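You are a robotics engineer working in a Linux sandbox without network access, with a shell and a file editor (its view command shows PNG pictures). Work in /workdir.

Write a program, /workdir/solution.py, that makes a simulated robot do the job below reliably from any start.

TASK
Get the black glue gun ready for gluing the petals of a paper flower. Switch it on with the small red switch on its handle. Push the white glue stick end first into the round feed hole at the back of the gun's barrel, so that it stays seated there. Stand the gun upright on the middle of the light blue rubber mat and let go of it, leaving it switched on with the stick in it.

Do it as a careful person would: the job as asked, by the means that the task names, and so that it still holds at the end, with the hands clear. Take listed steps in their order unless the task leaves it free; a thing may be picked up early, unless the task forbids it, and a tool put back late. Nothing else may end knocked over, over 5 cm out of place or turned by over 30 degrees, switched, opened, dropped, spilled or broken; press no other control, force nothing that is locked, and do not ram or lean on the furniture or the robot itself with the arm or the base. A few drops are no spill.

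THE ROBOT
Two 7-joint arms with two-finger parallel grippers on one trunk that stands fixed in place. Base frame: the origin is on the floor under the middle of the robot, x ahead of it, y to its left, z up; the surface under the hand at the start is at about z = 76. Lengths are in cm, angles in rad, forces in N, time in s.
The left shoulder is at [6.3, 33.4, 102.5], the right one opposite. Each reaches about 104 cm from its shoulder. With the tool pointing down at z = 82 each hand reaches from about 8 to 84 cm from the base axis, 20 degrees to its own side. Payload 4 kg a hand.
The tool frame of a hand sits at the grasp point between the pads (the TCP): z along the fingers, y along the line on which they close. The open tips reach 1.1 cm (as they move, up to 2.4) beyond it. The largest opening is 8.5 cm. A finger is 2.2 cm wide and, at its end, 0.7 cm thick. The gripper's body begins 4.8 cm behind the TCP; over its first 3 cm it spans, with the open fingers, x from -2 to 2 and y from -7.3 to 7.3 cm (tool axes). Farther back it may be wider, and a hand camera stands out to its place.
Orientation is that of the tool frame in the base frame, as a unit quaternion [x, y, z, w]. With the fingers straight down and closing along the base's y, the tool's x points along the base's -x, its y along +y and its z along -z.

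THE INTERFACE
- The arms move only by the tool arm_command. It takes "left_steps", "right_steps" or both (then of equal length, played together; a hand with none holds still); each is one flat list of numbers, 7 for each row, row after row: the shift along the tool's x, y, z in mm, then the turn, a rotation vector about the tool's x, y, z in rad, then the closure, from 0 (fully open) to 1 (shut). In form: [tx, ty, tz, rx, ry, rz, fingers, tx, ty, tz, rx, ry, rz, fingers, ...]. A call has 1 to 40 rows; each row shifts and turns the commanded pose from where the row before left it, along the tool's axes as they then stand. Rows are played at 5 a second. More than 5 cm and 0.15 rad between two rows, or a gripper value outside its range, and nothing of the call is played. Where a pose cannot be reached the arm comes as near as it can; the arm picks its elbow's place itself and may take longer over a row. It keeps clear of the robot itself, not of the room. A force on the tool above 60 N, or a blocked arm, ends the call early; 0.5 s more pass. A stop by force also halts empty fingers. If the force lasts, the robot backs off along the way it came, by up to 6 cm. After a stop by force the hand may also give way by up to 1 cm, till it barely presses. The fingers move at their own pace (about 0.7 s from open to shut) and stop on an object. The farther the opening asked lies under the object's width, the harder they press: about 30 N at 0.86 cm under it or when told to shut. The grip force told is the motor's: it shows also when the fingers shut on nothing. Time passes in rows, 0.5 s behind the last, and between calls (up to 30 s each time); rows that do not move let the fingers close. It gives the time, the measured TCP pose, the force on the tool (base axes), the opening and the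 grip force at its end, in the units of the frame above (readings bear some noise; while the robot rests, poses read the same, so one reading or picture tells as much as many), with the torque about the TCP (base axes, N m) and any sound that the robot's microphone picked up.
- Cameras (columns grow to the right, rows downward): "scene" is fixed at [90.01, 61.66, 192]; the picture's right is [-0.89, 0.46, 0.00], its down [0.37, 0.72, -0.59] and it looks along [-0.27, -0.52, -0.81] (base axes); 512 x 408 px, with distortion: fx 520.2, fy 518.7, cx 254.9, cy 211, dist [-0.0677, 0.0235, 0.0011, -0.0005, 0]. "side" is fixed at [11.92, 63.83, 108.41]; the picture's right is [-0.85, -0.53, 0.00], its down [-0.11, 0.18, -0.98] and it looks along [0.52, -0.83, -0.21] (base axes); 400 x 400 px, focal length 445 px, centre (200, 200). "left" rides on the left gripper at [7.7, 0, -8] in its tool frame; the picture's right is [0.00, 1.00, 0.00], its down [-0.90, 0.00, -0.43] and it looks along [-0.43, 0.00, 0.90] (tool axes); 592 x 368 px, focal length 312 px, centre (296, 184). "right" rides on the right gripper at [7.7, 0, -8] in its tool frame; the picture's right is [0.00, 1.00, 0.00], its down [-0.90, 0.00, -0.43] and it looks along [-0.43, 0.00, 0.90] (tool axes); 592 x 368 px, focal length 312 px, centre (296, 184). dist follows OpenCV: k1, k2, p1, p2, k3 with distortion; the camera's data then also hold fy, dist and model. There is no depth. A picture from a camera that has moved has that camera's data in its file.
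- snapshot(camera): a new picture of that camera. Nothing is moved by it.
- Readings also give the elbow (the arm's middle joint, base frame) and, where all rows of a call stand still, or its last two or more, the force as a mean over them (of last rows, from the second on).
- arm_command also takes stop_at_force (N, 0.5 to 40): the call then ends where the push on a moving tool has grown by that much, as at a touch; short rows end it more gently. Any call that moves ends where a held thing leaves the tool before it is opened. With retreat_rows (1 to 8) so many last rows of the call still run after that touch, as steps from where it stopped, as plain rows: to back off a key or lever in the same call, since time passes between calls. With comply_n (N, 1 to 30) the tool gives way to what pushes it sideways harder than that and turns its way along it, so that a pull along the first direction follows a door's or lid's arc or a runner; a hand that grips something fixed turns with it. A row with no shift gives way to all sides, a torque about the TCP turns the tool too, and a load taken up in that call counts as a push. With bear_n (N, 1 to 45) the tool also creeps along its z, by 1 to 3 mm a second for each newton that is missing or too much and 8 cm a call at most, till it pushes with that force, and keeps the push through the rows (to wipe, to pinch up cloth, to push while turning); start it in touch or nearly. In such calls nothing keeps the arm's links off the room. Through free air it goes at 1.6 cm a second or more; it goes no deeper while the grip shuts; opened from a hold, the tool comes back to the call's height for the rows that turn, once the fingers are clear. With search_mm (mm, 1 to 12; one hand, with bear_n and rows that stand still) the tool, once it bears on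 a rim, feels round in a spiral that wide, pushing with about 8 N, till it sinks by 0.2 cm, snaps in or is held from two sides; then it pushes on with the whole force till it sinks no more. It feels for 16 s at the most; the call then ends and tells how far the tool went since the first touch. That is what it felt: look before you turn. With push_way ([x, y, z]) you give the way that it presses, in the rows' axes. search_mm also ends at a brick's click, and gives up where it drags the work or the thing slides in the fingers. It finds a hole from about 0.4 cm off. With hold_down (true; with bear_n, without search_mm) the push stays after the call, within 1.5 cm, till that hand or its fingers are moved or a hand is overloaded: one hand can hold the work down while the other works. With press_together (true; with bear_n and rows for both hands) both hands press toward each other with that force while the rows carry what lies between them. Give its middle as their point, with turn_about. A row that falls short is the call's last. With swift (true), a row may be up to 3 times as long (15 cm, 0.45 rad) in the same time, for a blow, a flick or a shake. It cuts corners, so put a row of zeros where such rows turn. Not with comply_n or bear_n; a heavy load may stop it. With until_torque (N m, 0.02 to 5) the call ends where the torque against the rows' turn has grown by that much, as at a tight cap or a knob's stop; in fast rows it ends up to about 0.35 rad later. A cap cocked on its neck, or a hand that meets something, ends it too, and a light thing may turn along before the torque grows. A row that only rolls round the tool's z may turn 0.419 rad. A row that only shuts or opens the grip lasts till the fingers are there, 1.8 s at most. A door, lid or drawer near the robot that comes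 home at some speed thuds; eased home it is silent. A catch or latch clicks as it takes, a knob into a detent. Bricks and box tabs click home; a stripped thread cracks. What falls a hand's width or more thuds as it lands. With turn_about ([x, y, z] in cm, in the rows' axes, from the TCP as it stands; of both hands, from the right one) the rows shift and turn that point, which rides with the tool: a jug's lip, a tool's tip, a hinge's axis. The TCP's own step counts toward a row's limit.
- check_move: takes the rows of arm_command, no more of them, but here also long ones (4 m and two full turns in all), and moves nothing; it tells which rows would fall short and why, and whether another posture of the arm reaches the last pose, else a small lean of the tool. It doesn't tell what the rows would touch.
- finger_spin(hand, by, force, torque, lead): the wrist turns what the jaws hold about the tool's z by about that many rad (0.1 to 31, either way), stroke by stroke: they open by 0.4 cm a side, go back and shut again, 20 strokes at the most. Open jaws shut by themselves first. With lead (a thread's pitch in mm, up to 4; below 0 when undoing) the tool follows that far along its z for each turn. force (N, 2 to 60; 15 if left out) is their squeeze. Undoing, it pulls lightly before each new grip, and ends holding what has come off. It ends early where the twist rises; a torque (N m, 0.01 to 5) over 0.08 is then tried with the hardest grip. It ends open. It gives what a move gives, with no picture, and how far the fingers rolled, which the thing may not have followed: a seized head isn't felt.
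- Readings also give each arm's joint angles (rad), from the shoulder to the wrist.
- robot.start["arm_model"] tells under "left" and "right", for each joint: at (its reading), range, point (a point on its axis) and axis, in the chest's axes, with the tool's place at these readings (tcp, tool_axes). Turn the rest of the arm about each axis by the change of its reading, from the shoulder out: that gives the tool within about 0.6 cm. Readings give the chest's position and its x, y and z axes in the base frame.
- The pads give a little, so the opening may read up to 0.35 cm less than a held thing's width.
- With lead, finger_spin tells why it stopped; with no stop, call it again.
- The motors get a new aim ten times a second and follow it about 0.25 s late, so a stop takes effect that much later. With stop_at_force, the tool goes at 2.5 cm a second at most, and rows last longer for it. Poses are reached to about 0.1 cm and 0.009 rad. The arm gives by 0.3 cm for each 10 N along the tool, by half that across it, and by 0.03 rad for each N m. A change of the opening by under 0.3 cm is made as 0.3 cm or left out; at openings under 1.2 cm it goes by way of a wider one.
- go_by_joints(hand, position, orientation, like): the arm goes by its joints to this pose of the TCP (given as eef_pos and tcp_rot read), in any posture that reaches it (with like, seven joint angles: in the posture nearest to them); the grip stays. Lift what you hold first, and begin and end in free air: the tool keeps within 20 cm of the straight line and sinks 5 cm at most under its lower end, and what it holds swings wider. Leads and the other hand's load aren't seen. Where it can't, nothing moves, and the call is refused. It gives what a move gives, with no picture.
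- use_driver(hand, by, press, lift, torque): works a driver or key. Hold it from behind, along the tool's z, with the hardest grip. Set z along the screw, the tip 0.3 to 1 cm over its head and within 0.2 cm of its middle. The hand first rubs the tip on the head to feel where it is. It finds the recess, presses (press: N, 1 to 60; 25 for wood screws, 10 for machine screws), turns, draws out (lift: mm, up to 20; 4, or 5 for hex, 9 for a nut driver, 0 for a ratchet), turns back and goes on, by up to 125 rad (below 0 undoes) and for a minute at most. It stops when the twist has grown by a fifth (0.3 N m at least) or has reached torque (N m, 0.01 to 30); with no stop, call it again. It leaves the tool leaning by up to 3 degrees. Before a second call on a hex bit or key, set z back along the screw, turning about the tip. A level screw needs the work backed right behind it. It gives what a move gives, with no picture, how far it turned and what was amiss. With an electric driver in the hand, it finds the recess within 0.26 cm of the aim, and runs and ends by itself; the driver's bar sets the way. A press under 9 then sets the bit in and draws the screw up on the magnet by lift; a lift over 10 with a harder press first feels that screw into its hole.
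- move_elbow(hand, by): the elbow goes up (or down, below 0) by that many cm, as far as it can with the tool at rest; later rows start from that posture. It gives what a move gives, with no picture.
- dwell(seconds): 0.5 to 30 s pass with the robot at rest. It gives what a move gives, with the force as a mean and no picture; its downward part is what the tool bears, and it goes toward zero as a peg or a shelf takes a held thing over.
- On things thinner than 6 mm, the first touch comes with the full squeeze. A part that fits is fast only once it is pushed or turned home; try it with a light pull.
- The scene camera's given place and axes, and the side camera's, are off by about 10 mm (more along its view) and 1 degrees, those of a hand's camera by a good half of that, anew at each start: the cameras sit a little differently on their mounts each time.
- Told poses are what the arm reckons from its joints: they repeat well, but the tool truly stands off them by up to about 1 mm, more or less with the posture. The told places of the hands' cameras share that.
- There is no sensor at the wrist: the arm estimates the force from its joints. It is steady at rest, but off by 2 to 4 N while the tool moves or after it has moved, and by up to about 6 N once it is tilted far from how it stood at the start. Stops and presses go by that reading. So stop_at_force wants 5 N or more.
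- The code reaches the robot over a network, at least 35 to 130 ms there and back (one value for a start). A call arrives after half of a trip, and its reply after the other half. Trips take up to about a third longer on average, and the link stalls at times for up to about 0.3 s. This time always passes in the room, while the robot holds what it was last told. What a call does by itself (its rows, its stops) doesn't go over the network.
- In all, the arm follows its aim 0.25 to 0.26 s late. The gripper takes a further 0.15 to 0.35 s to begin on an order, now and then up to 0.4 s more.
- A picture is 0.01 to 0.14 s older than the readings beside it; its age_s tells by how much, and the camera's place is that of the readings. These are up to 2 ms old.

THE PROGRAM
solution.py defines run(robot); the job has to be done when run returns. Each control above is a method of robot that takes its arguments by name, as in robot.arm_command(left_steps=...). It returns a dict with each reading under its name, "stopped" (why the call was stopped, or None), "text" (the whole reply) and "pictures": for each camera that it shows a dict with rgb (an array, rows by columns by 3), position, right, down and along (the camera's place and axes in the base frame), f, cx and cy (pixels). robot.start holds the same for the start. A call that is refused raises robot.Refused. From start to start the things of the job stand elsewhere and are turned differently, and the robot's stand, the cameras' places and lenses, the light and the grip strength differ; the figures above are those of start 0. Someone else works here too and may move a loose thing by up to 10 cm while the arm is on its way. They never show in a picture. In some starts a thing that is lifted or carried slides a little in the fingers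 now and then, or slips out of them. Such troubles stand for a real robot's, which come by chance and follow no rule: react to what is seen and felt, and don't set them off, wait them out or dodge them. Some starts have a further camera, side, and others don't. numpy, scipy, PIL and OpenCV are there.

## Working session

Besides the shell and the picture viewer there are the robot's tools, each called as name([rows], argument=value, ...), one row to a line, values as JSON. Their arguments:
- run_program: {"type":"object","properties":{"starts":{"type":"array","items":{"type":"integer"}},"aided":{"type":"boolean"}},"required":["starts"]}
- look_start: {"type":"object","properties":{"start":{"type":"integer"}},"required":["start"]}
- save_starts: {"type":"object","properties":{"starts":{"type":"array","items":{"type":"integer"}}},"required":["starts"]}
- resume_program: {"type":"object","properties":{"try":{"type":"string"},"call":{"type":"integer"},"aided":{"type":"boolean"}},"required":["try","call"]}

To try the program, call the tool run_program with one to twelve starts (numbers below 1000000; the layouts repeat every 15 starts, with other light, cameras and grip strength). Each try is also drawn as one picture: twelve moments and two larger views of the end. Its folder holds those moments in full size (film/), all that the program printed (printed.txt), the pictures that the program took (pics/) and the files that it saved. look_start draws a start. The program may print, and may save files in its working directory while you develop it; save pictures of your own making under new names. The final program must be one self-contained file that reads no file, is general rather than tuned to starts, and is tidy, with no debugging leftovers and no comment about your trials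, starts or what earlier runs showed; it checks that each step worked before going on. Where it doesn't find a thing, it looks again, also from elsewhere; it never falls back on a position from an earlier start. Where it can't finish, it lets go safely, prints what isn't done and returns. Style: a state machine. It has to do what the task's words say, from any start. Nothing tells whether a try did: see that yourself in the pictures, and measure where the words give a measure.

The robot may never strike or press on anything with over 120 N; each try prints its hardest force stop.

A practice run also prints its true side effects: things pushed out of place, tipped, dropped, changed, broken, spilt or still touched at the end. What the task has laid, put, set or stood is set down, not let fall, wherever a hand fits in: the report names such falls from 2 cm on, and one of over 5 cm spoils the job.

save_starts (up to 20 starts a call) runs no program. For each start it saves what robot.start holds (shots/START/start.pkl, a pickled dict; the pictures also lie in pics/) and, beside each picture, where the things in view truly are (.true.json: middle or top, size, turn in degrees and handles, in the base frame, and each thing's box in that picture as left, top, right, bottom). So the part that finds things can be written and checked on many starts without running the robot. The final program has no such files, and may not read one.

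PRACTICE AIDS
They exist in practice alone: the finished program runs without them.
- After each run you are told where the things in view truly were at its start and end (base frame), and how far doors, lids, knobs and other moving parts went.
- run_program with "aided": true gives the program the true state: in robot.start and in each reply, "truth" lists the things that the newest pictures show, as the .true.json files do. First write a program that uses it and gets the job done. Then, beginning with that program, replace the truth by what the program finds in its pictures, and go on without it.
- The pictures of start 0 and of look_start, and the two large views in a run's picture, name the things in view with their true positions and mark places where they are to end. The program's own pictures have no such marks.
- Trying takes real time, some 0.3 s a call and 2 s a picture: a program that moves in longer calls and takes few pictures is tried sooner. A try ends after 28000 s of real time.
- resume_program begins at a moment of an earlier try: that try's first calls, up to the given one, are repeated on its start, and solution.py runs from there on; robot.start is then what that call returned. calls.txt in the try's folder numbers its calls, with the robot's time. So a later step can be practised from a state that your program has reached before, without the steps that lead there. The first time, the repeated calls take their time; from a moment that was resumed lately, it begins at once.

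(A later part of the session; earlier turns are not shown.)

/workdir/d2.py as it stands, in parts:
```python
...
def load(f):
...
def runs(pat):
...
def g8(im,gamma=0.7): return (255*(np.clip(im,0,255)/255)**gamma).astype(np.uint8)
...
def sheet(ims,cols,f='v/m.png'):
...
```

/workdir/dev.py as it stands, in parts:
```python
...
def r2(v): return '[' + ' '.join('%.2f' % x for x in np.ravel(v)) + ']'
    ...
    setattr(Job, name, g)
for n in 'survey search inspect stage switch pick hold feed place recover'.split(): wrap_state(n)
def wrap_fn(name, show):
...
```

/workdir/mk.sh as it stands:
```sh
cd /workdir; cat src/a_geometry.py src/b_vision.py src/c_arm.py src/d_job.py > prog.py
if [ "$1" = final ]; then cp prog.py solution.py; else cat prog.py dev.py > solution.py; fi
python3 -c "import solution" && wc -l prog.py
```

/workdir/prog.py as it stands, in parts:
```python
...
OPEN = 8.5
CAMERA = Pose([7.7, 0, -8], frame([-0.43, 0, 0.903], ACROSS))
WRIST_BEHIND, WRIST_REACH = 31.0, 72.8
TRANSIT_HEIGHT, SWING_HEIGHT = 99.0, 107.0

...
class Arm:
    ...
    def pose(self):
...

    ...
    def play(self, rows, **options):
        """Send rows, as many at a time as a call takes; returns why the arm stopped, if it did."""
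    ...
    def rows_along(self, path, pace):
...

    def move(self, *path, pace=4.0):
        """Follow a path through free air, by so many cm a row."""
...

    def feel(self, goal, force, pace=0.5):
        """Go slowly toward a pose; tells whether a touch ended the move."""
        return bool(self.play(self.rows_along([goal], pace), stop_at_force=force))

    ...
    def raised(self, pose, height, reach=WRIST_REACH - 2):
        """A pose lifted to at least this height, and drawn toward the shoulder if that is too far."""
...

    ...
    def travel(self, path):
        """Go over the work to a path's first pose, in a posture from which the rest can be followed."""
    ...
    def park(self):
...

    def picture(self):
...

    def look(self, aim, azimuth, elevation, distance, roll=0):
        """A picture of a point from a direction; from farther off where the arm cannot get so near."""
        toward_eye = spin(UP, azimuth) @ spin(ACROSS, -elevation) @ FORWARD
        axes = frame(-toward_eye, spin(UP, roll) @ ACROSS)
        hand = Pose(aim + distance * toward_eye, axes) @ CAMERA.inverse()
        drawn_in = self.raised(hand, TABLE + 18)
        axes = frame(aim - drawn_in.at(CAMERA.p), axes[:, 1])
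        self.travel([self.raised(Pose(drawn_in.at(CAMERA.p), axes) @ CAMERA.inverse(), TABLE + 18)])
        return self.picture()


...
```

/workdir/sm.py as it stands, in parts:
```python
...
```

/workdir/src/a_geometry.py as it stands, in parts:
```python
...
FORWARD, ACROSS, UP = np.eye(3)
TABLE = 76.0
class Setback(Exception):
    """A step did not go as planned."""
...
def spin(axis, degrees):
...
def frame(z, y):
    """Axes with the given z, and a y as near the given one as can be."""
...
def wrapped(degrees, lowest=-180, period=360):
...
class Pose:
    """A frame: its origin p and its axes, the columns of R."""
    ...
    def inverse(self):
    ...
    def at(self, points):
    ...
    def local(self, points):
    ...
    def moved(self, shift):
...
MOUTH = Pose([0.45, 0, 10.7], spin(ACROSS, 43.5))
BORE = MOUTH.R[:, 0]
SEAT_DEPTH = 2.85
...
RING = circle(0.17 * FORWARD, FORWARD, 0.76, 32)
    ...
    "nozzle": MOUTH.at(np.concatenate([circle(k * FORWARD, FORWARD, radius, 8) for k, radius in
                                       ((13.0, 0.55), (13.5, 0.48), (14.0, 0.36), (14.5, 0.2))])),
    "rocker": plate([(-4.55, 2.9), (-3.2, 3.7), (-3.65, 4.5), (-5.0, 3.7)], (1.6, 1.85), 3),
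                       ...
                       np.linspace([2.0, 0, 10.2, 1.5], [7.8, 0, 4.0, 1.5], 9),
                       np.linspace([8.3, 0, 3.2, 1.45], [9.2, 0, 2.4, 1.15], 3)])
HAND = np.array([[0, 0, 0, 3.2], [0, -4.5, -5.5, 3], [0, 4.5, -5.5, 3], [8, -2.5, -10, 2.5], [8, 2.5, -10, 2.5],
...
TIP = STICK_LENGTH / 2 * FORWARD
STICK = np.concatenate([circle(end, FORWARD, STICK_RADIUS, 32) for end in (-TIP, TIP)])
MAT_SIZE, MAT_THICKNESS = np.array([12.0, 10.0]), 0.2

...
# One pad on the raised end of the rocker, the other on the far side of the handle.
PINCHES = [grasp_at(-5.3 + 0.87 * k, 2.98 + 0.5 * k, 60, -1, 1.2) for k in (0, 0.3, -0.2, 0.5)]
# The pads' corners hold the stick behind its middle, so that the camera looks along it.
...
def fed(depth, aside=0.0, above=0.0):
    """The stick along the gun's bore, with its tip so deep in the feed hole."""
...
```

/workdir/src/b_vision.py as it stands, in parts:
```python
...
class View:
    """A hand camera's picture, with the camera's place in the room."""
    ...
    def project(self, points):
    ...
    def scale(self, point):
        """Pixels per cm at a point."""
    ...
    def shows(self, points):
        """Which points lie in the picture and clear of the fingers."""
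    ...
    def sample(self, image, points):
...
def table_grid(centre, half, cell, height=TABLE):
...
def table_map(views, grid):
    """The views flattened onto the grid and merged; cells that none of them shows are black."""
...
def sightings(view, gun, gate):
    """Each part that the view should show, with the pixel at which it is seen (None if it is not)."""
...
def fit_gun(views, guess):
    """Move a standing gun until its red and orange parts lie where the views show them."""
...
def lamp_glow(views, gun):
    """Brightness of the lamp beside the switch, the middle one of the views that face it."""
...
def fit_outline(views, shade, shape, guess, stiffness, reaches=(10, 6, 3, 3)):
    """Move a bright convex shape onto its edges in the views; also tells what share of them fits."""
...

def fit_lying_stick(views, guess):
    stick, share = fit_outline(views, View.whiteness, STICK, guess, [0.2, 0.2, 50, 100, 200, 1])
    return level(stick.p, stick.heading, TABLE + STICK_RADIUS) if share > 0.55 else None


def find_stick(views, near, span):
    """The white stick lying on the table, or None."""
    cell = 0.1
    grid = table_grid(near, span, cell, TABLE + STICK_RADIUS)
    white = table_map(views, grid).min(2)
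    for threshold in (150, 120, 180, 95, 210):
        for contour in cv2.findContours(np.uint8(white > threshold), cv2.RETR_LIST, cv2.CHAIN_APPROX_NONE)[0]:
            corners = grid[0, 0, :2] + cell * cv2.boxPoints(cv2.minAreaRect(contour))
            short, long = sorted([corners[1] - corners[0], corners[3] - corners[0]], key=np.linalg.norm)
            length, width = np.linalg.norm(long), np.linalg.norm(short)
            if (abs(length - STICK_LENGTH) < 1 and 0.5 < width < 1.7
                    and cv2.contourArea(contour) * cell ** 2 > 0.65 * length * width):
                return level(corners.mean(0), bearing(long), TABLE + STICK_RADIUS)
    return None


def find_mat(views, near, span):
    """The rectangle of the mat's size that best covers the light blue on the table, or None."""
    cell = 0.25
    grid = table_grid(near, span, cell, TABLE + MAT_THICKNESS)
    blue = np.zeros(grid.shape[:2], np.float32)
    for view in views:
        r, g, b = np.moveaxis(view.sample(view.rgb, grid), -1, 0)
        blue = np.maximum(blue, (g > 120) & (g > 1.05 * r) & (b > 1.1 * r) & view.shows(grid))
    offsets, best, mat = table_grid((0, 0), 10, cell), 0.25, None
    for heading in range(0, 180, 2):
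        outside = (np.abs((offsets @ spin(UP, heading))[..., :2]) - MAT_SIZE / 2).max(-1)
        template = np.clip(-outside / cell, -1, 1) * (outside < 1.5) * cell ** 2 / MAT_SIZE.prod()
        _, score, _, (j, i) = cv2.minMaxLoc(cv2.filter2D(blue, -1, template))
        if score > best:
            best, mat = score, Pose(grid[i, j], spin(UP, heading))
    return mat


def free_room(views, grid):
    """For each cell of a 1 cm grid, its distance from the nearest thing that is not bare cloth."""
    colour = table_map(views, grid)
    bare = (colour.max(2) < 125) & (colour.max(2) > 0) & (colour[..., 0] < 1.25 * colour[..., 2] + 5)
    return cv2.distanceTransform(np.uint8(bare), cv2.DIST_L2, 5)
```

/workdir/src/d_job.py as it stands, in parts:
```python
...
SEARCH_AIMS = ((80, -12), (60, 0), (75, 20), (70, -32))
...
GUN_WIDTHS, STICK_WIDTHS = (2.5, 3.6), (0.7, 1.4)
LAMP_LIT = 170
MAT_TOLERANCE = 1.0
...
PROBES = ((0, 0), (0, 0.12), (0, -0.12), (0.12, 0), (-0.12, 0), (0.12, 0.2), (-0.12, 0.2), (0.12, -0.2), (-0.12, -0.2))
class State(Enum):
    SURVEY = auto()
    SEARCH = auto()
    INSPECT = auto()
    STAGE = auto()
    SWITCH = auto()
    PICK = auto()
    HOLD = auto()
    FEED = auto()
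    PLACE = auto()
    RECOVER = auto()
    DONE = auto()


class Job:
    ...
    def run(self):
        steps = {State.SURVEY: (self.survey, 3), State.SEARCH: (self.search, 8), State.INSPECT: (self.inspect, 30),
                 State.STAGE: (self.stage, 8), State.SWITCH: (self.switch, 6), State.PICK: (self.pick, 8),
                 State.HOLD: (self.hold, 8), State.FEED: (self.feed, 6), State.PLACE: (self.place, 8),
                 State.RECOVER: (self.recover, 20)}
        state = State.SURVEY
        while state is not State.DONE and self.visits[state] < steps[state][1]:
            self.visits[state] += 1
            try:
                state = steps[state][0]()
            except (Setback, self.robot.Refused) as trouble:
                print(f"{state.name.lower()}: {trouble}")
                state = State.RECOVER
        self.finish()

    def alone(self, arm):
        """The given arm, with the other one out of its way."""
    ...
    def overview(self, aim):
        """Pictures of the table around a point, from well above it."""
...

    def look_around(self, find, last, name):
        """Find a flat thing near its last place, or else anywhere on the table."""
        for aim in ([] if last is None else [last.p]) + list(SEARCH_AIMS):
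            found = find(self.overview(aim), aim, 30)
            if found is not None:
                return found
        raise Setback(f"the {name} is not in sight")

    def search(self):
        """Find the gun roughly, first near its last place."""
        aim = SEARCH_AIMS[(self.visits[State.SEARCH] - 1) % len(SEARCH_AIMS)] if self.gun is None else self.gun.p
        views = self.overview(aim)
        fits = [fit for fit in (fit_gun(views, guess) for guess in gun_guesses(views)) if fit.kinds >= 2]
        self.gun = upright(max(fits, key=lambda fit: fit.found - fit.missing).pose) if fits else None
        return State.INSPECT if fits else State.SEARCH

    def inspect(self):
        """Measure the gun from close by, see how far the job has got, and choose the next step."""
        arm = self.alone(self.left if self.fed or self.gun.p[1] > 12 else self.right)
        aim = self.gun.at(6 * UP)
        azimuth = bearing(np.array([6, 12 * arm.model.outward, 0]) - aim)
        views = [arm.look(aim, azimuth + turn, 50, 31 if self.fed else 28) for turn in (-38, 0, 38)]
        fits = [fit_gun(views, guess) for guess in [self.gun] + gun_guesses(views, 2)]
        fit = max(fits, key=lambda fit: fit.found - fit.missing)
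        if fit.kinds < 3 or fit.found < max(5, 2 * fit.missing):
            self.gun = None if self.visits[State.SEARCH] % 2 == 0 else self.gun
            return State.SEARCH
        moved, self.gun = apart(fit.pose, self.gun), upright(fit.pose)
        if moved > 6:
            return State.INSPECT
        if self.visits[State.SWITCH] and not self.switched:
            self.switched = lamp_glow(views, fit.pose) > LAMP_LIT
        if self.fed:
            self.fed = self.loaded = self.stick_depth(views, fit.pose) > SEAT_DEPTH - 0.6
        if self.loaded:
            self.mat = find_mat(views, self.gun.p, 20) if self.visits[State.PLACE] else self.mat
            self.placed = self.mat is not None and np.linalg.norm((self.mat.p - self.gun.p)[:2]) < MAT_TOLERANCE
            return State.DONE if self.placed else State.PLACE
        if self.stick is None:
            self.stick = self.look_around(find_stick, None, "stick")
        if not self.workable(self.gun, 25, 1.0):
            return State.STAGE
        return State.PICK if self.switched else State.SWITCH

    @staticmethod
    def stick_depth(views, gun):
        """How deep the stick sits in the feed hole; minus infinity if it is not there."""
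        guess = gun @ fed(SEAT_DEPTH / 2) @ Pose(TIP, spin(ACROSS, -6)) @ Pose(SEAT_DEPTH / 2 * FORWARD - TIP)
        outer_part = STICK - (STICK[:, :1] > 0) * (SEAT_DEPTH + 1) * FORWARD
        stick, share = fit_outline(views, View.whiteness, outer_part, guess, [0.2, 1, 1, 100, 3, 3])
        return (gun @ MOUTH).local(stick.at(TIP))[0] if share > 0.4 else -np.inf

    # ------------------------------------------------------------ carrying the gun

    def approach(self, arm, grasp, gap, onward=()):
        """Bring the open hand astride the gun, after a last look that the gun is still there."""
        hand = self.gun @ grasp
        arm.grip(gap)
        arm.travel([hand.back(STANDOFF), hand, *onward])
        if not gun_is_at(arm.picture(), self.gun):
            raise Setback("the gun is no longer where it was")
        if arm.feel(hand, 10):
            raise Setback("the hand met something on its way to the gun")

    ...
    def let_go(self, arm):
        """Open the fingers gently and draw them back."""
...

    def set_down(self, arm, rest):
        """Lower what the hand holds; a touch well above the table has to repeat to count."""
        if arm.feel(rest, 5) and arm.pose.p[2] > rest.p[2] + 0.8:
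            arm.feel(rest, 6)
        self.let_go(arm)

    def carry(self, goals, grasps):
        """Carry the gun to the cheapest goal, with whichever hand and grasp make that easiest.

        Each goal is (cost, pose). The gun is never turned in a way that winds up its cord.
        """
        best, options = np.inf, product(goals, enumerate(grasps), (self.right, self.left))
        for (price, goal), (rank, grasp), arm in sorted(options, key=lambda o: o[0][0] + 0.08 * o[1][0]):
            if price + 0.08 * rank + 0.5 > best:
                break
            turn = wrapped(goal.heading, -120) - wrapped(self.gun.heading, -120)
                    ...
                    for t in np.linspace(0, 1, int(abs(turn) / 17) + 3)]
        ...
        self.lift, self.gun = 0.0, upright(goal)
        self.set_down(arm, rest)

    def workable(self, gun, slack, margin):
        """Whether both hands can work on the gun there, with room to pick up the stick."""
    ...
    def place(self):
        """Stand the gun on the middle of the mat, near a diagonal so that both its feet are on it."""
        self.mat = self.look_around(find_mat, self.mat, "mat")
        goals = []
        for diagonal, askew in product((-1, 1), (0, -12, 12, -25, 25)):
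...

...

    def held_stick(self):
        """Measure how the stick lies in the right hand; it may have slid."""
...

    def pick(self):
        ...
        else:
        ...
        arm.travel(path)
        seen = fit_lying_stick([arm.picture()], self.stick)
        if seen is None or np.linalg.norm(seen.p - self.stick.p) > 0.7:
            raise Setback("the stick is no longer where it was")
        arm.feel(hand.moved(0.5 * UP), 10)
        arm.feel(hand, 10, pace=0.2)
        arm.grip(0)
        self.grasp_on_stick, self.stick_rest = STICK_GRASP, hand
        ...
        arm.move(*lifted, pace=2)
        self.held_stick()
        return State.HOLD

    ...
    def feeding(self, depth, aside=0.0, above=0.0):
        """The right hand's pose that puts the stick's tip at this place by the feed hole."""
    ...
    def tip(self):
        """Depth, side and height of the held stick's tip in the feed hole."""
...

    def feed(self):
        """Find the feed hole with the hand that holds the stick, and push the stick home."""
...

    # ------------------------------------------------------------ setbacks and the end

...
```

View /workdir/v/m.png

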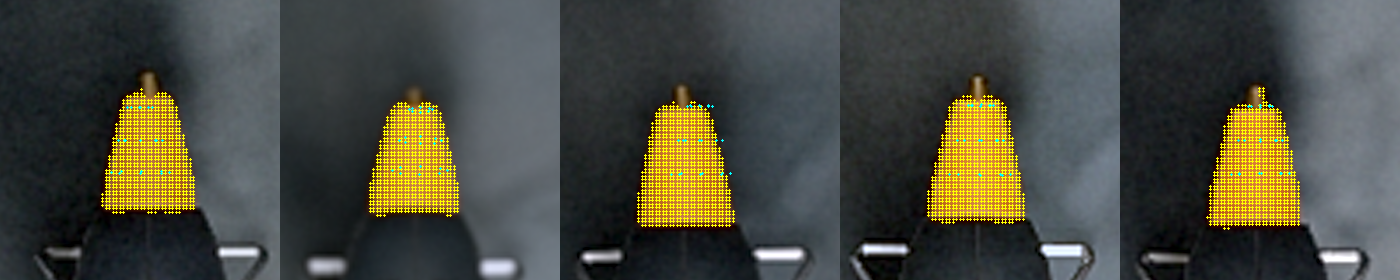

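```bash
cd /workdir; grep -il "side effect" runs/013*/* | head -3; cat > tmp1.py <<'E'
from d2 import *
S=load('runs/015_start11'); P=[s for s in S if s['state']=='place' and s['H'].p[2]>92]
S7=load('runs/015_start7'); I=[s for s in S7 if s['state']=='inspect'][-6:-3]
ims=[]
for s in [P[6],P[7],P[8]]+I:
    v=s['v']; r,g,b=np.moveaxis(v.rgb,-1,0); m=(g>120)&(g>1.05*r)&(b>1.1*r); im=g8(v.rgb,1).copy()
    cv2.drawContours(im,cv2.findContours(np.uint8(m),cv2.RETR_LIST,cv2.CHAIN_APPROX_NONE)[0],-1,(255,0,0),1); ims.append(cv2.resize(im,None,fx=0.8,fy=0.8,interpolation=cv2.INTER_AREA))
sheet(ims,3)
for n,S in runs('01[45]*'):
    out=[]
    for s in S:
        m=s['truth'].get('silicone drip mat'); v=s['v']
        if m and s['state']=='place' and s['H'].p[2]>92 and len(out)<3:
            g=table_grid(m['centre'],3,0.5,76.2); g2=table_grid(np.array(m['centre'])+[-13,0,0],3,0.5)
            if v.shows(g).all(): out.append('%s/%s'%(np.median(v.sample(v.rgb,g),(0,1)).astype(int),np.median(v.sample(v.rgb,g2),(0,1)).astype(int)))
    print(n,*out)
E
python3 tmp1.py
```

```text
014_start0 [175 216 237]/[56 66 73] [177 219 241]/[53 63 69] [175 215 235]/[64 74 82]
014_start2 [179 219 231]/[61 69 75] [178 218 230]/[56 64 69] [175 212 224]/[64 71 76]
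015_start1 [158 191 207]/[56 64 71] [152 186 201]/[47 56 62] [168 203 220]/[62 72 81]
015_start10 [146 176 199]/[56 62 68] [139 169 191]/[48 54 59] [151 181 206]/[59 67 74]
015_start11 [183 225 249]/[59 68 76] [158 194 214]/[47 56 62] [176 213 235]/[68 77 85]
015_start13 [158 198 230]/[55 64 70] [149 187 217]/[50 58 63] [158 196 227]/[64 73 81]
015_start14 [173 209 224]/[62 70 76] [170 207 222]/[52 61 67] [167 204 218]/[59 67 73]
015_start3 [171 206 220]/[65 73 80] [149 182 195]/[46 54 59] [152 186 199]/[50 58 64]
015_start4 [160 190 201]/[59 68 74] [153 183 194]/[52 61 66] [146 173 183]/[54 63 69]
015_start5 [187 227 239]/[54 63 69] [183 223 235]/[47 58 62] [185 222 234]/[60 70 76]
015_start6 [163 198 224]/[35 41 45] [168 205 231]/[39 45 50] [170 207 234]/[47 53 59]
015_start7 [178 210 218]/[59 68 75] [178 210 217]/[55 65 71] [195 227 235]/[74 82 89]
015_start8 [155 190 208]/[60 69 73] [152 189 206]/[52 60 65] [163 202 221]/[59 68 74]
015_start9 [186 234 263]/[62 71 79] [163 208 233]/[44 52 58] [185 234 263]/[60 71 79]grep: runs/013_start2/film: Is a directory
grep: runs/013_start2/pics: Is a directory
```

View /workdir/v/m.png

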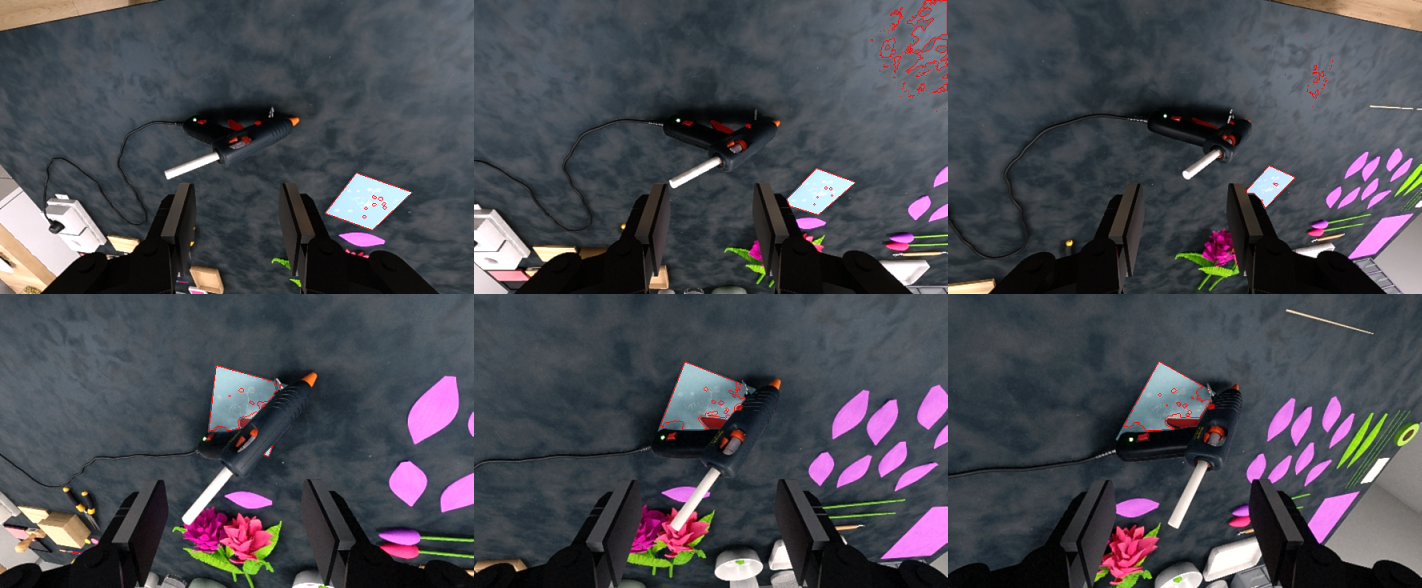

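```bash
cd /workdir; awk '/== place/{p=1} p' runs/015_start4/log.txt | grep -A4 gun_is_at | cut -c1-100; cat > solution.py <<'E'
import numpy as np
from scipy.spatial.transform import Rotation as Rot
def run(robot):
    R=Rot.from_quat(robot.start['left_tcp_rot']).as_matrix()
    def go(v,n,cl=1):
        r=robot.arm_command(left_steps=[*map(float,10*R.T@np.array(v)/n),0,0,0,cl]*n)
        T={t['name']:t for t in robot.snapshot(camera='scene')['truth']}
        print(v,r['left_ft_force'],T['wire stand']['now'] if 'wire stand' in T else None,T['glue gun']['tilt'])
    go([0,0,-0.25],2); go([0,1.5,0],8); go([0,2,-0.1],8); go([0,0,0],2,0.3); go([0,6,8],5,0.3)
    robot.dwell(seconds=5); go([0,6,8],5,0.3)
E
```

```text
  . gun_is_at (np.True_, [('nozzle', 0.63)])
   #139 277.0 l n21 10 [52.62 2.42 82.11] F [-0.7, 0.4, 1.1] gap 6.41 
   #140 278.5 l n1  [52.67 2.46 82.15] F [-0.5, 0.2, 0.2] gap 3.08 
   #141 283.9 l n24  [59.95 23.43 86.01] F [1.3, -0.3, -1.1] gap 3.08 
   #142 286.0 l n8 5 [59.93 23.33 82.39] F [0.0, 1.5, -0.2] gap 3.08 
```

resume_program(try="015_start4", call=140, aided=true)

```text
start 4: the program ran to its end; ended at 294 s after 13 calls; force stops 0; side effects: none; picture: runs/016_start4/film.png
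truly, at the start (base frame, cm): glue gun switch middle [60.0, -11.9, 79.7], turned to -12.0 degrees (shut -12.0, open 12.0); hot glue stick middle [60.0, 2.0, 76.5], turned 0.0 degrees; glue gun's feed hole top [66.8, -12.5, 84.8], turned -82.0 degrees; glue gun middle [64.2, -12.9, 82.1], turned -82.0 degrees; silicone drip mat middle [61.2, 17.2, 76.1], turned -30.0 degrees; glue gun trigger middle [66.0, -12.7, 79.5], turned to -0.0 degrees (shut 0.0, open 18.0); glue gun cord middle [60.1, -36.0, 76.8]
truly, at the end (base frame, cm): glue gun switch middle [50.4, -4.4, 79.5], turned to 12.0 degrees (shut -12.0, open 12.0); hot glue stick middle [52.3, -1.5, 87.9], turned -14.0 degrees; glue gun's feed hole top [52.5, 2.2, 84.5], turned -4.0 degrees; glue gun middle [52.3, -0.4, 81.9], turned -4.0 degrees; silicone drip mat middle [61.2, 17.2, 76.1], turned -30.0 degrees; wire stand middle [52.7, 5.4, 76.5], turned to 43.3 degrees (shut 0.0, open 95.0); glue gun trigger middle [52.4, 1.3, 79.2], turned to -0.0 degrees (shut 0.0, open 18.0); crepe petal middle [73.7, 23.6, 76.1], its own corners [[72.4, 26.1, 76.2], [71.8, 22.1, 76.2], [75.3, 21.7, 76.2], [75.5, 25.8, 76.2]], 100% lying open; magenta paper flower middle [90.6, 12.6, 79.3], turned -90.0 degrees; pink paper flower middle [92.5, 18.9, 79.2], turned -90.0 degrees; crepe petal middle [56.7, 48.2, 76.1], its own corners [[54.1, 47.0, 76.2], [58.1, 46.1, 76.2], [58.7, 49.7, 76.2], [54.6, 50.2, 76.1]], 100% lying open; crepe petal middle [67.9, 47.8, 76.2], its own corners [[66.0, 45.7, 76.2], [70.0, 46.5, 76.1], [69.1, 49.9, 76.1], [65.3, 48.7, 76.2]], 100% lying open; bamboo skewer middle [40.0, 50.0, 76.1], turned -90.0 degrees; glue gun cord middle [64.2, -36.9, 76.8]; crepe petal middle [57.8, 54.2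, 76.2], its own corners [[55.8, 52.2, 76.2], [59.8, 52.8, 76.1], [59.1, 56.2, 76.1], [55.2, 55.3, 76.2]], 100% lying open
truly, parts that move: glue gun switch turns from -12 (shut) to 12 (open) degrees: -12 at the start, -12 to 12 on the way, 12 at the end; glue gun trigger turns from 0 (shut) to 18 (open) degrees: -0 at the start, -0 to -0 on the way, -0 at the end; wire stand turns from 0 (shut) to 95 (open) degrees: 0.8 at the start, -0 to 43.3 on the way, 43.3 at the end; pliers handle turns from 0 (shut) to 24 (open) degrees: 12 at the start, 12 to 12 on the way, 12 at the end
[0, 0, -0.25] [-1.5, 0.7, 5.4] -0.0 1
[0, 1.5, 0] [0.2, -0.8, 0.6] 40.1 0
[0, 2, -0.1] [1.7, -1.9, 3.2] 43.3 1
[0, 0, 0] [1.2, -0.1, 0.7] 43.3 1
[0, 6, 8] [-0.1, 0.0, -0.3] 43.3 1
[0, 6, 8] [-0.5, 0.0, -0.4] 43.3 1
```

```bash
cd /workdir
python3 - <<'E'
def sub(p,pairs):
    s=open(p).read()
    for a,b in pairs:
        if isinstance(a,tuple):
            i=s.index(a[0]); j=s.index(a[1],i); s=s[:i]+b+s[j:]
        else:
            assert s.count(a)==1,(a,s.count(a)); s=s.replace(a,b)
    open(p,'w').write(s)
open('ed.py','w').write('''def sub(p,pairs):
    s=open(p).read()
    for a,b in pairs:
        if isinstance(a,tuple):
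            i=s.index(a[0]); j=s.index(a[1],i); s=s[:i]+b+s[j:]
        else:
            assert s.count(a)==1,(a,s.count(a)); s=s.replace(a,b)
    open(p,'w').write(s)
''')
sub('src/a_geometry.py',[
("((13.0, 0.55), (13.5, 0.48), (14.0, 0.36), (14.5, 0.2))","((12.8, 0.68), (13.4, 0.58), (14.0, 0.48), (14.6, 0.38))"),
("np.linspace([8.3, 0, 3.2, 1.45], [9.2, 0, 2.4, 1.15], 3)","np.linspace([8.0, 0, 3.5, 1.45], [8.75, 0, 2.8, 1.15], 3)"),
("MAT_SIZE, MAT","STICK_OUTSIDE = STICK - (STICK[:, :1] > 0) * (SEAT_DEPTH + 1) * FORWARD\nMAT_SIZE, MAT"),
("for k in (0, 0.3, -0.2, 0.5)]","for k in (0.15, 0.45, -0.15, 0.7)]"),
])
sub('src/b_vision.py',[
(("def find_mat(","def free_room("),'''def find_mat(views, near, span):
    """The rectangle of the mat's size along whose rim the table best turns light blue, or None."""
    cell = 0.2
    grid = table_grid(near, span, cell, TABLE + MAT_THICKNESS)
    r, g, b = np.moveaxis(table_map(views, grid), -1, 0)
    blue = np.float32(np.clip((g - 85) / 50, 0, 1) * (g > 1.05 * r) * (b > 1.1 * r))
    seen = cv2.erode(np.uint8(g > 0), np.ones((3, 3), np.uint8))
    slope_y, slope_x = np.float32(np.gradient(blue)) * seen
    offsets, best, mat = table_grid((0, 0), 10, cell), 0.4, None
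    for heading in range(0, 180, 2):
        outside = (np.abs((offsets @ spin(UP, heading))[..., :2]) - MAT_SIZE / 2).max(-1)
        rim = np.exp(-(outside / 0.5) ** 2) / (2 * MAT_SIZE.sum())
        out_y, out_x = np.gradient(outside)
        share = -cv2.filter2D(slope_x, -1, rim * out_x) - cv2.filter2D(slope_y, -1, rim * out_y)
        _, score, _, (j, i) = cv2.minMaxLoc(share)
        if score > best:
            best, mat = score, Pose(grid[i, j], spin(UP, heading))
    return mat


'''),
(("def fit_lying_stick(","def find_stick("),'''def stick_lies_at(view, stick):
    seen, share = fit_outline([view], View.whiteness, STICK, stick, [0.2, 0.2, 50, 100, 200, 1])
    return share > 0.55 and np.linalg.norm(seen.p - stick.p) < 0.7


def stick_depth(views, gun):
    """How deep the stick sits in the feed hole, where it sags a little; minus infinity if it is not there."""
    guess = gun @ fed(SEAT_DEPTH / 2) @ Pose(TIP, spin(ACROSS, -7)) @ Pose(SEAT_DEPTH / 2 * FORWARD - TIP)
    stick, share = fit_outline(views, View.whiteness, STICK_OUTSIDE, guess, [0.2, 1, 1, 100, 3, 3])
    return (gun @ MOUTH).local(stick.at(TIP))[0] if share > 0.4 else -np.inf


'''),
])
sub('src/c_arm.py',[
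("CAMERA = Pose([7.7, 0, -8], frame([-0.43, 0, 0.903], ACROSS))","# The camera's place on the hand, and its line of sight through the part of the picture that the fingers leave free.\nSIGHT = Pose([7.7, 0, -8], frame([-0.28, 0, 0.96], ACROSS))"),
(("    def look(self","\n\n\n" ) if False else '''        hand = Pose(aim + distance * toward_eye, axes) @ CAMERA.inverse()
        drawn_in = self.raised(hand, TABLE + 18)
        axes = frame(aim - drawn_in.at(CAMERA.p), axes[:, 1])
        self.travel([self.raised(Pose(drawn_in.at(CAMERA.p), axes) @ CAMERA.inverse(), TABLE + 18)])
''','''        eye = self.raised(Pose(aim + distance * toward_eye, axes) @ SIGHT.inverse(), LOOK_HEIGHT).at(SIGHT.p)
        self.closure = 0.0
        self.travel([self.raised(Pose(eye, frame(aim - eye, axes[:, 1])) @ SIGHT.inverse(), LOOK_HEIGHT)])
'''),
("TRANSIT_HEIGHT, SWING_HEIGHT = 99.0, 107.0","LOOK_HEIGHT, TRANSIT_HEIGHT, SWING_HEIGHT = TABLE + 19, TABLE + 23, TABLE + 31"),
('''    def feel(self, goal, force, pace=0.5):
        """Go slowly toward a pose; tells whether a touch ended the move."""
        return bool(self.play(self.rows_along([goal], pace), stop_at_force=force))''','''    def feel(self, *path, force, pace=0.5):
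        """Follow a path slowly; tells whether a touch of this force ended the move."""
        return bool(self.play(self.rows_along(path, pace), stop_at_force=force))'''),
])
sub('src/d_job.py',[
("LAMP_LIT = 170","LAMP_LIT = 185"),
("    PLACE = auto()","    CHECK = auto()\n    PLACE = auto()"),
("State.FEED: (self.feed, 6), State.PLACE: (self.place, 8),\n                 State.RECOVER","State.FEED: (self.feed, 6), State.CHECK: (self.check, 12),\n                 State.PLACE: (self.place, 8), State.RECOVER"),
(("    def look_around(","    def search("),'''    def locate(self, arm, find, last, name):
        """Find a flat thing from right above: at its last place, else near it, else anywhere."""
        aims = SEARCH_AIMS if last is None else (None, last.p, *SEARCH_AIMS)
        for aim in aims:
            guess = last if aim is None else find(self.overview(aim), aim, 30)
            for _ in range(3):
                if guess is None:
                    break
                found = find([self.alone(arm).look(guess.p, 180, 78, 30)], guess.p, 18)
                if found is not None and np.linalg.norm(found.p - guess.p) < 3:
                    return found
                guess = found
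        raise Setback(f"the {name} is not in sight")

'''),
(("        if self.visits[State.SWITCH] and","        if not self.workable(self.gun, 25"),'''        if self.visits[State.SWITCH] and not self.switched:
            self.switched = lamp_glow(views, fit.pose) > LAMP_LIT or (self.clicked and self.visits[State.SWITCH] > 2)
        self.fed = self.loaded = self.fed and stick_depth(views, fit.pose) > SEAT_DEPTH - 0.6
        if self.loaded:
            return State.CHECK
        if self.stick is None:
            self.stick = self.locate(self.right, find_stick, None, "stick")
'''),
(("    @staticmethod\n    def stick_depth","    # ------------------------------------------------------------ carrying"),'''    def check(self):
        """See where the mat lies now, and whether the gun stands on its middle."""
        self.mat = self.locate(self.left, find_mat, self.mat, "mat")
        self.placed = np.linalg.norm((self.mat.p - self.gun.p)[:2]) < MAT_TOLERANCE
        return State.DONE if self.placed else State.PLACE

'''),
("if arm.feel(hand, 10):","if arm.feel(hand, force=10):"),
(("    def set_down(","    def carry("),'''    def set_down(self, arm, *path):
        """Lower what the hand holds; a touch well above the table has to repeat to count."""
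        if arm.feel(*path, force=5) and arm.pose.p[2] > path[-1].p[2] + 0.8:
            arm.feel(arm.pose.moved((path[-1].p[2] - arm.pose.p[2]) * UP), force=6)
        self.let_go(arm)

'''),
("        self.set_down(arm, rest)\n","        # The last bit goes backward, which spreads the wire stand instead of folding it.\n        self.set_down(arm, rest.moved(1.3 * UP + 0.7 * goal.R[:, 0]), rest)\n"),
('''        self.mat = self.look_around(find_mat, self.mat, "mat")\n''',''),
(("    def held_stick(","        ready = "),'''    def measure_grasp(self, shape=STICK):
        """Measure how the stick lies in the right hand, as it may have slid; tells whether it was seen."""
        guess = self.right.pose @ self.grasp_on_stick.inverse()
        stick, share = fit_outline([self.right.picture()], View.whiteness, shape, guess, [0.3, 3, 0.5, 100, 3, 30])
        seen = self.right.holding and share > 0.5
        if seen:
            self.grasp_on_stick = stick.inverse() @ self.right.pose
        return seen

    def pick(self):
        """Pick up the stick and bring it behind the feed hole."""
        arm = self.right
        self.stick = self.locate(arm, find_stick, self.stick, "stick")
'''),
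('''        seen = fit_lying_stick([arm.picture()], self.stick)
        if seen is None or np.linalg.norm(seen.p - self.stick.p) > 0.7:
''','''        if not stick_lies_at(arm.picture(), self.stick):
'''),
('''        arm.feel(hand.moved(0.5 * UP), 10)
        arm.feel(hand, 10, pace=0.2)
''','''        if arm.feel(hand.moved(0.6 * UP), force=10):
            raise Setback("the hand met something on its way to the stick")
        arm.feel(hand, force=8, pace=0.2)
'''),
('''        self.held_stick()
        return State.HOLD''','''        if not self.measure_grasp():
            raise Setback("the stick has slid in the fingers")
        return State.HOLD'''),
(("    def feed(self):","    # ------------------------------------------------------------ setbacks"),'''    def find_hole(self):
        """Measure the feed hole from both sides with the hand that holds the stick."""
        views = []
        for aside in (-4.5, 4.5):
            self.right.move(self.feeding(-1.5, aside, 4.8), pace=2)
            views.append(self.right.picture())
        self.right.move(self.feeding(-4, 0, 3), self.feeding(-4), pace=2)
        mouth, share = fit_outline(views, View.redness, RING, self.gun @ MOUTH, [0.5, 0.5, 0.5, 200, 200, 200])
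        if share < 0.6:
            raise Setback("the feed hole is not in sight")
        self.gun = self.gun.moved(mouth.p - self.gun.at(MOUTH.p))

    def enter_hole(self):
        """Feel gently for the hole, a little to another side each time that the tip meets the rim."""
        for aside, above in PROBES:
            if not self.measure_grasp():
                raise Setback("the stick has slid in the fingers")
            for depth in (-2.2, -1.2, -0.5):
                self.right.move(self.feeding(depth, aside, above), pace=0.3)
            self.right.feel(self.feeding(1.3, aside, above), force=5, pace=0.1)
            if self.tip()[0] > 0.8:
                return
            self.withdraw()
        raise Setback("the stick did not find the feed hole")

    def along_bore(self, depth):
        """The right hand's pose, moved along the bore until the tip is so deep."""
        return self.right.pose.moved(self.gun.R @ BORE * (depth - self.tip()[0]))

    def withdraw(self):
        self.right.move(self.along_bore(-3.5), pace=0.7)

    def feed(self):
        """Push the stick home, and let go of it only once the picture shows that it is in."""
        self.find_hole()
        self.enter_hole()
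        for force in (6, 9, 12):
            self.right.feel(self.along_bore(SEAT_DEPTH + 0.4), force=force, pace=0.1)
            if self.measure_grasp(STICK_OUTSIDE) and self.tip()[0] > SEAT_DEPTH - 0.35:
                self.fed, self.stick_rest = True, None
                self.let_go(self.right)
                self.right.park()
                self.let_go(self.left)
                return State.INSPECT
        self.withdraw()
        raise Setback("the stick did not go home")

'''),
])
sub('dev.py',[("feed place recover","feed check place recover")])
E
sh mk.sh; cat > tmp1.py <<'E'
from d2 import *
import prog,time
for n,S in runs('01[45]*'):
    m=[s['truth'] for s in S if 'silicone drip mat' in s['truth']][0]['silicone drip mat']; c=np.array(m['centre']); out=[]
    def e(p): return 'None' if p is None else r2([*(p.p-c)[:2],wrapped(p.heading-m['yaw']-90,-90,180)])
    P=[s['v'] for s in S if s['state']=='place' and s['H'].p[2]>92][:3]; I=[s['v'] for s in S if s['state']=='inspect']
    ms=[s for s in S if s['cam']=='left' and s['mount'].any()][0]; ms2=[s for s in S if s['cam']=='right' and s['mount'].any()][0]
    sv=[View(s['pic'],8.5,*((ms['mount'],ms['gain']) if s['cam']=='left' else (ms2['mount'],ms2['gain']))) for s in S[:12]]
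    t=time.time(); a=find_mat(sv,(65,0),45); t=time.time()-t
    errs=[]
    for k in range(0,len(I),3):
        s=[s for s in S if s['state']=='inspect'][k]; f=fit_gun(I[k:k+3],s['T']); errs.append([*(s['T'].local(f.pose.at(5*UP))-5*UP),wrapped(f.pose.heading-s['T'].heading),f.found,f.missing])
    errs=np.array(errs)
    last=[s for s in S if s['state']=='place' and s['H'].p[2]<92][0]; v=last['v']; g=last['G']
    print(n,e(a),'%.1f'%t,e(find_mat(P,c,30)),e(find_mat(P[1:2],c,18)),'on',e(find_mat(I[-3:],c,18)),'gun',r2(errs.mean(0)),[round(float(np.linalg.norm(v.project(g.at(s.point))-s.pixel)/v.scale(g.at(s.point))),2) for s in sightings(v,g,0.8) if s.pixel is not None])
E
python3 tmp1.py
```

```text
1107 prog.py
014_start0 [-0.10 -0.20 -1.00] 3.9 [-0.00 -0.00 -1.00] [-0.00 -0.00 -1.00] on None gun [0.00 -0.02 0.07 1.06 12.60 0.00] [0.11]
014_start2 [-0.10 -0.10 0.00] 3.8 [-0.20 -0.00 0.00] [-0.20 -0.00 0.00] on [-1.40 0.80 -90.00] gun [0.06 0.21 0.11 0.29 10.00 1.20] [0.08]
015_start1 [0.10 0.10 0.00] 3.4 [0.20 -0.00 0.00] [0.20 -0.00 0.00] on None gun [0.12 -0.10 0.11 0.41 11.80 0.80] [0.22]
015_start10 [0.10 0.00 0.00] 3.6 [-0.00 -0.20 0.00] [-0.00 -0.20 0.00] on None gun [0.10 -0.03 0.09 1.06 12.20 0.60] [0.07]
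015_start11 [-0.20 0.10 0.00] 3.6 [-0.20 -0.00 0.00] [-0.20 -0.00 0.00] on None gun [0.17 0.06 0.11 0.71 11.88 1.12] [0.41]
015_start13 [-0.10 0.10 0.00] 3.4 [-0.00 0.20 0.00] [-0.00 0.20 0.00] on None gun [0.18 0.03 0.10 0.64 11.00 0.40] [0.3]
015_start14 [-0.20 -0.10 1.00] 3.3 [-0.20 -0.20 1.00] [-0.20 -0.20 1.00] on [1.00 -1.20 89.00] gun [0.09 0.02 0.10 0.26 12.20 0.20] [0.11]
015_start3 [-0.10 0.20 -1.00] 3.4 [-0.00 0.20 -1.00] [-0.00 0.20 -1.00] on [-1.40 1.00 89.00] gun [0.19 0.06 0.10 0.28 11.00 0.60] [0.23]
015_start4 [-0.20 0.00 0.00] 3.2 [-0.20 -0.00 0.00] [-0.20 -0.00 0.00] on None gun [0.10 0.05 0.08 0.46 12.00 0.60] [0.28]
015_start5 [0.00 -0.10 1.00] 3.2 [-0.00 -0.00 1.00] [-0.00 -0.00 1.00] on None gun [0.07 -0.03 0.14 0.50 11.60 0.80] [0.12]
015_start6 [-0.10 0.00 -1.00] 3.2 [-0.00 -0.20 -1.00] [-0.00 -0.20 -1.00] on [-1.00 1.00 89.00] gun [0.06 0.02 0.12 0.64 11.40 0.40] [0.14]
015_start7 [0.00 0.00 1.00] 2.5 [-0.00 -0.00 1.00] [-0.00 -0.00 1.00] on [-0.20 -0.00 1.00] gun [0.15 0.07 0.11 0.57 12.67 1.00] [0.25]
015_start8 [-0.20 -0.20 -1.00] 2.7 [-0.20 -0.20 -1.00] [-0.20 -0.20 -1.00] on [-0.00 -0.20 -1.00] gun [0.07 0.05 0.08 0.58 11.17 0.83] [0.22]
015_start9 [0.10 -0.10 0.00] 2.7 [0.20 -0.20 0.00] [0.20 -0.20 0.00] on [-0.00 -0.20 0.00] gun [0.03 -0.08 0.08 0.58 13.20 0.20] [0.2]
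```

```bash
cd /workdir && sh mk.sh && wc -l solution.py prog.py
```

```text
1107 prog.py
  1169 solution.py
  1107 prog.py
  2276 total
```

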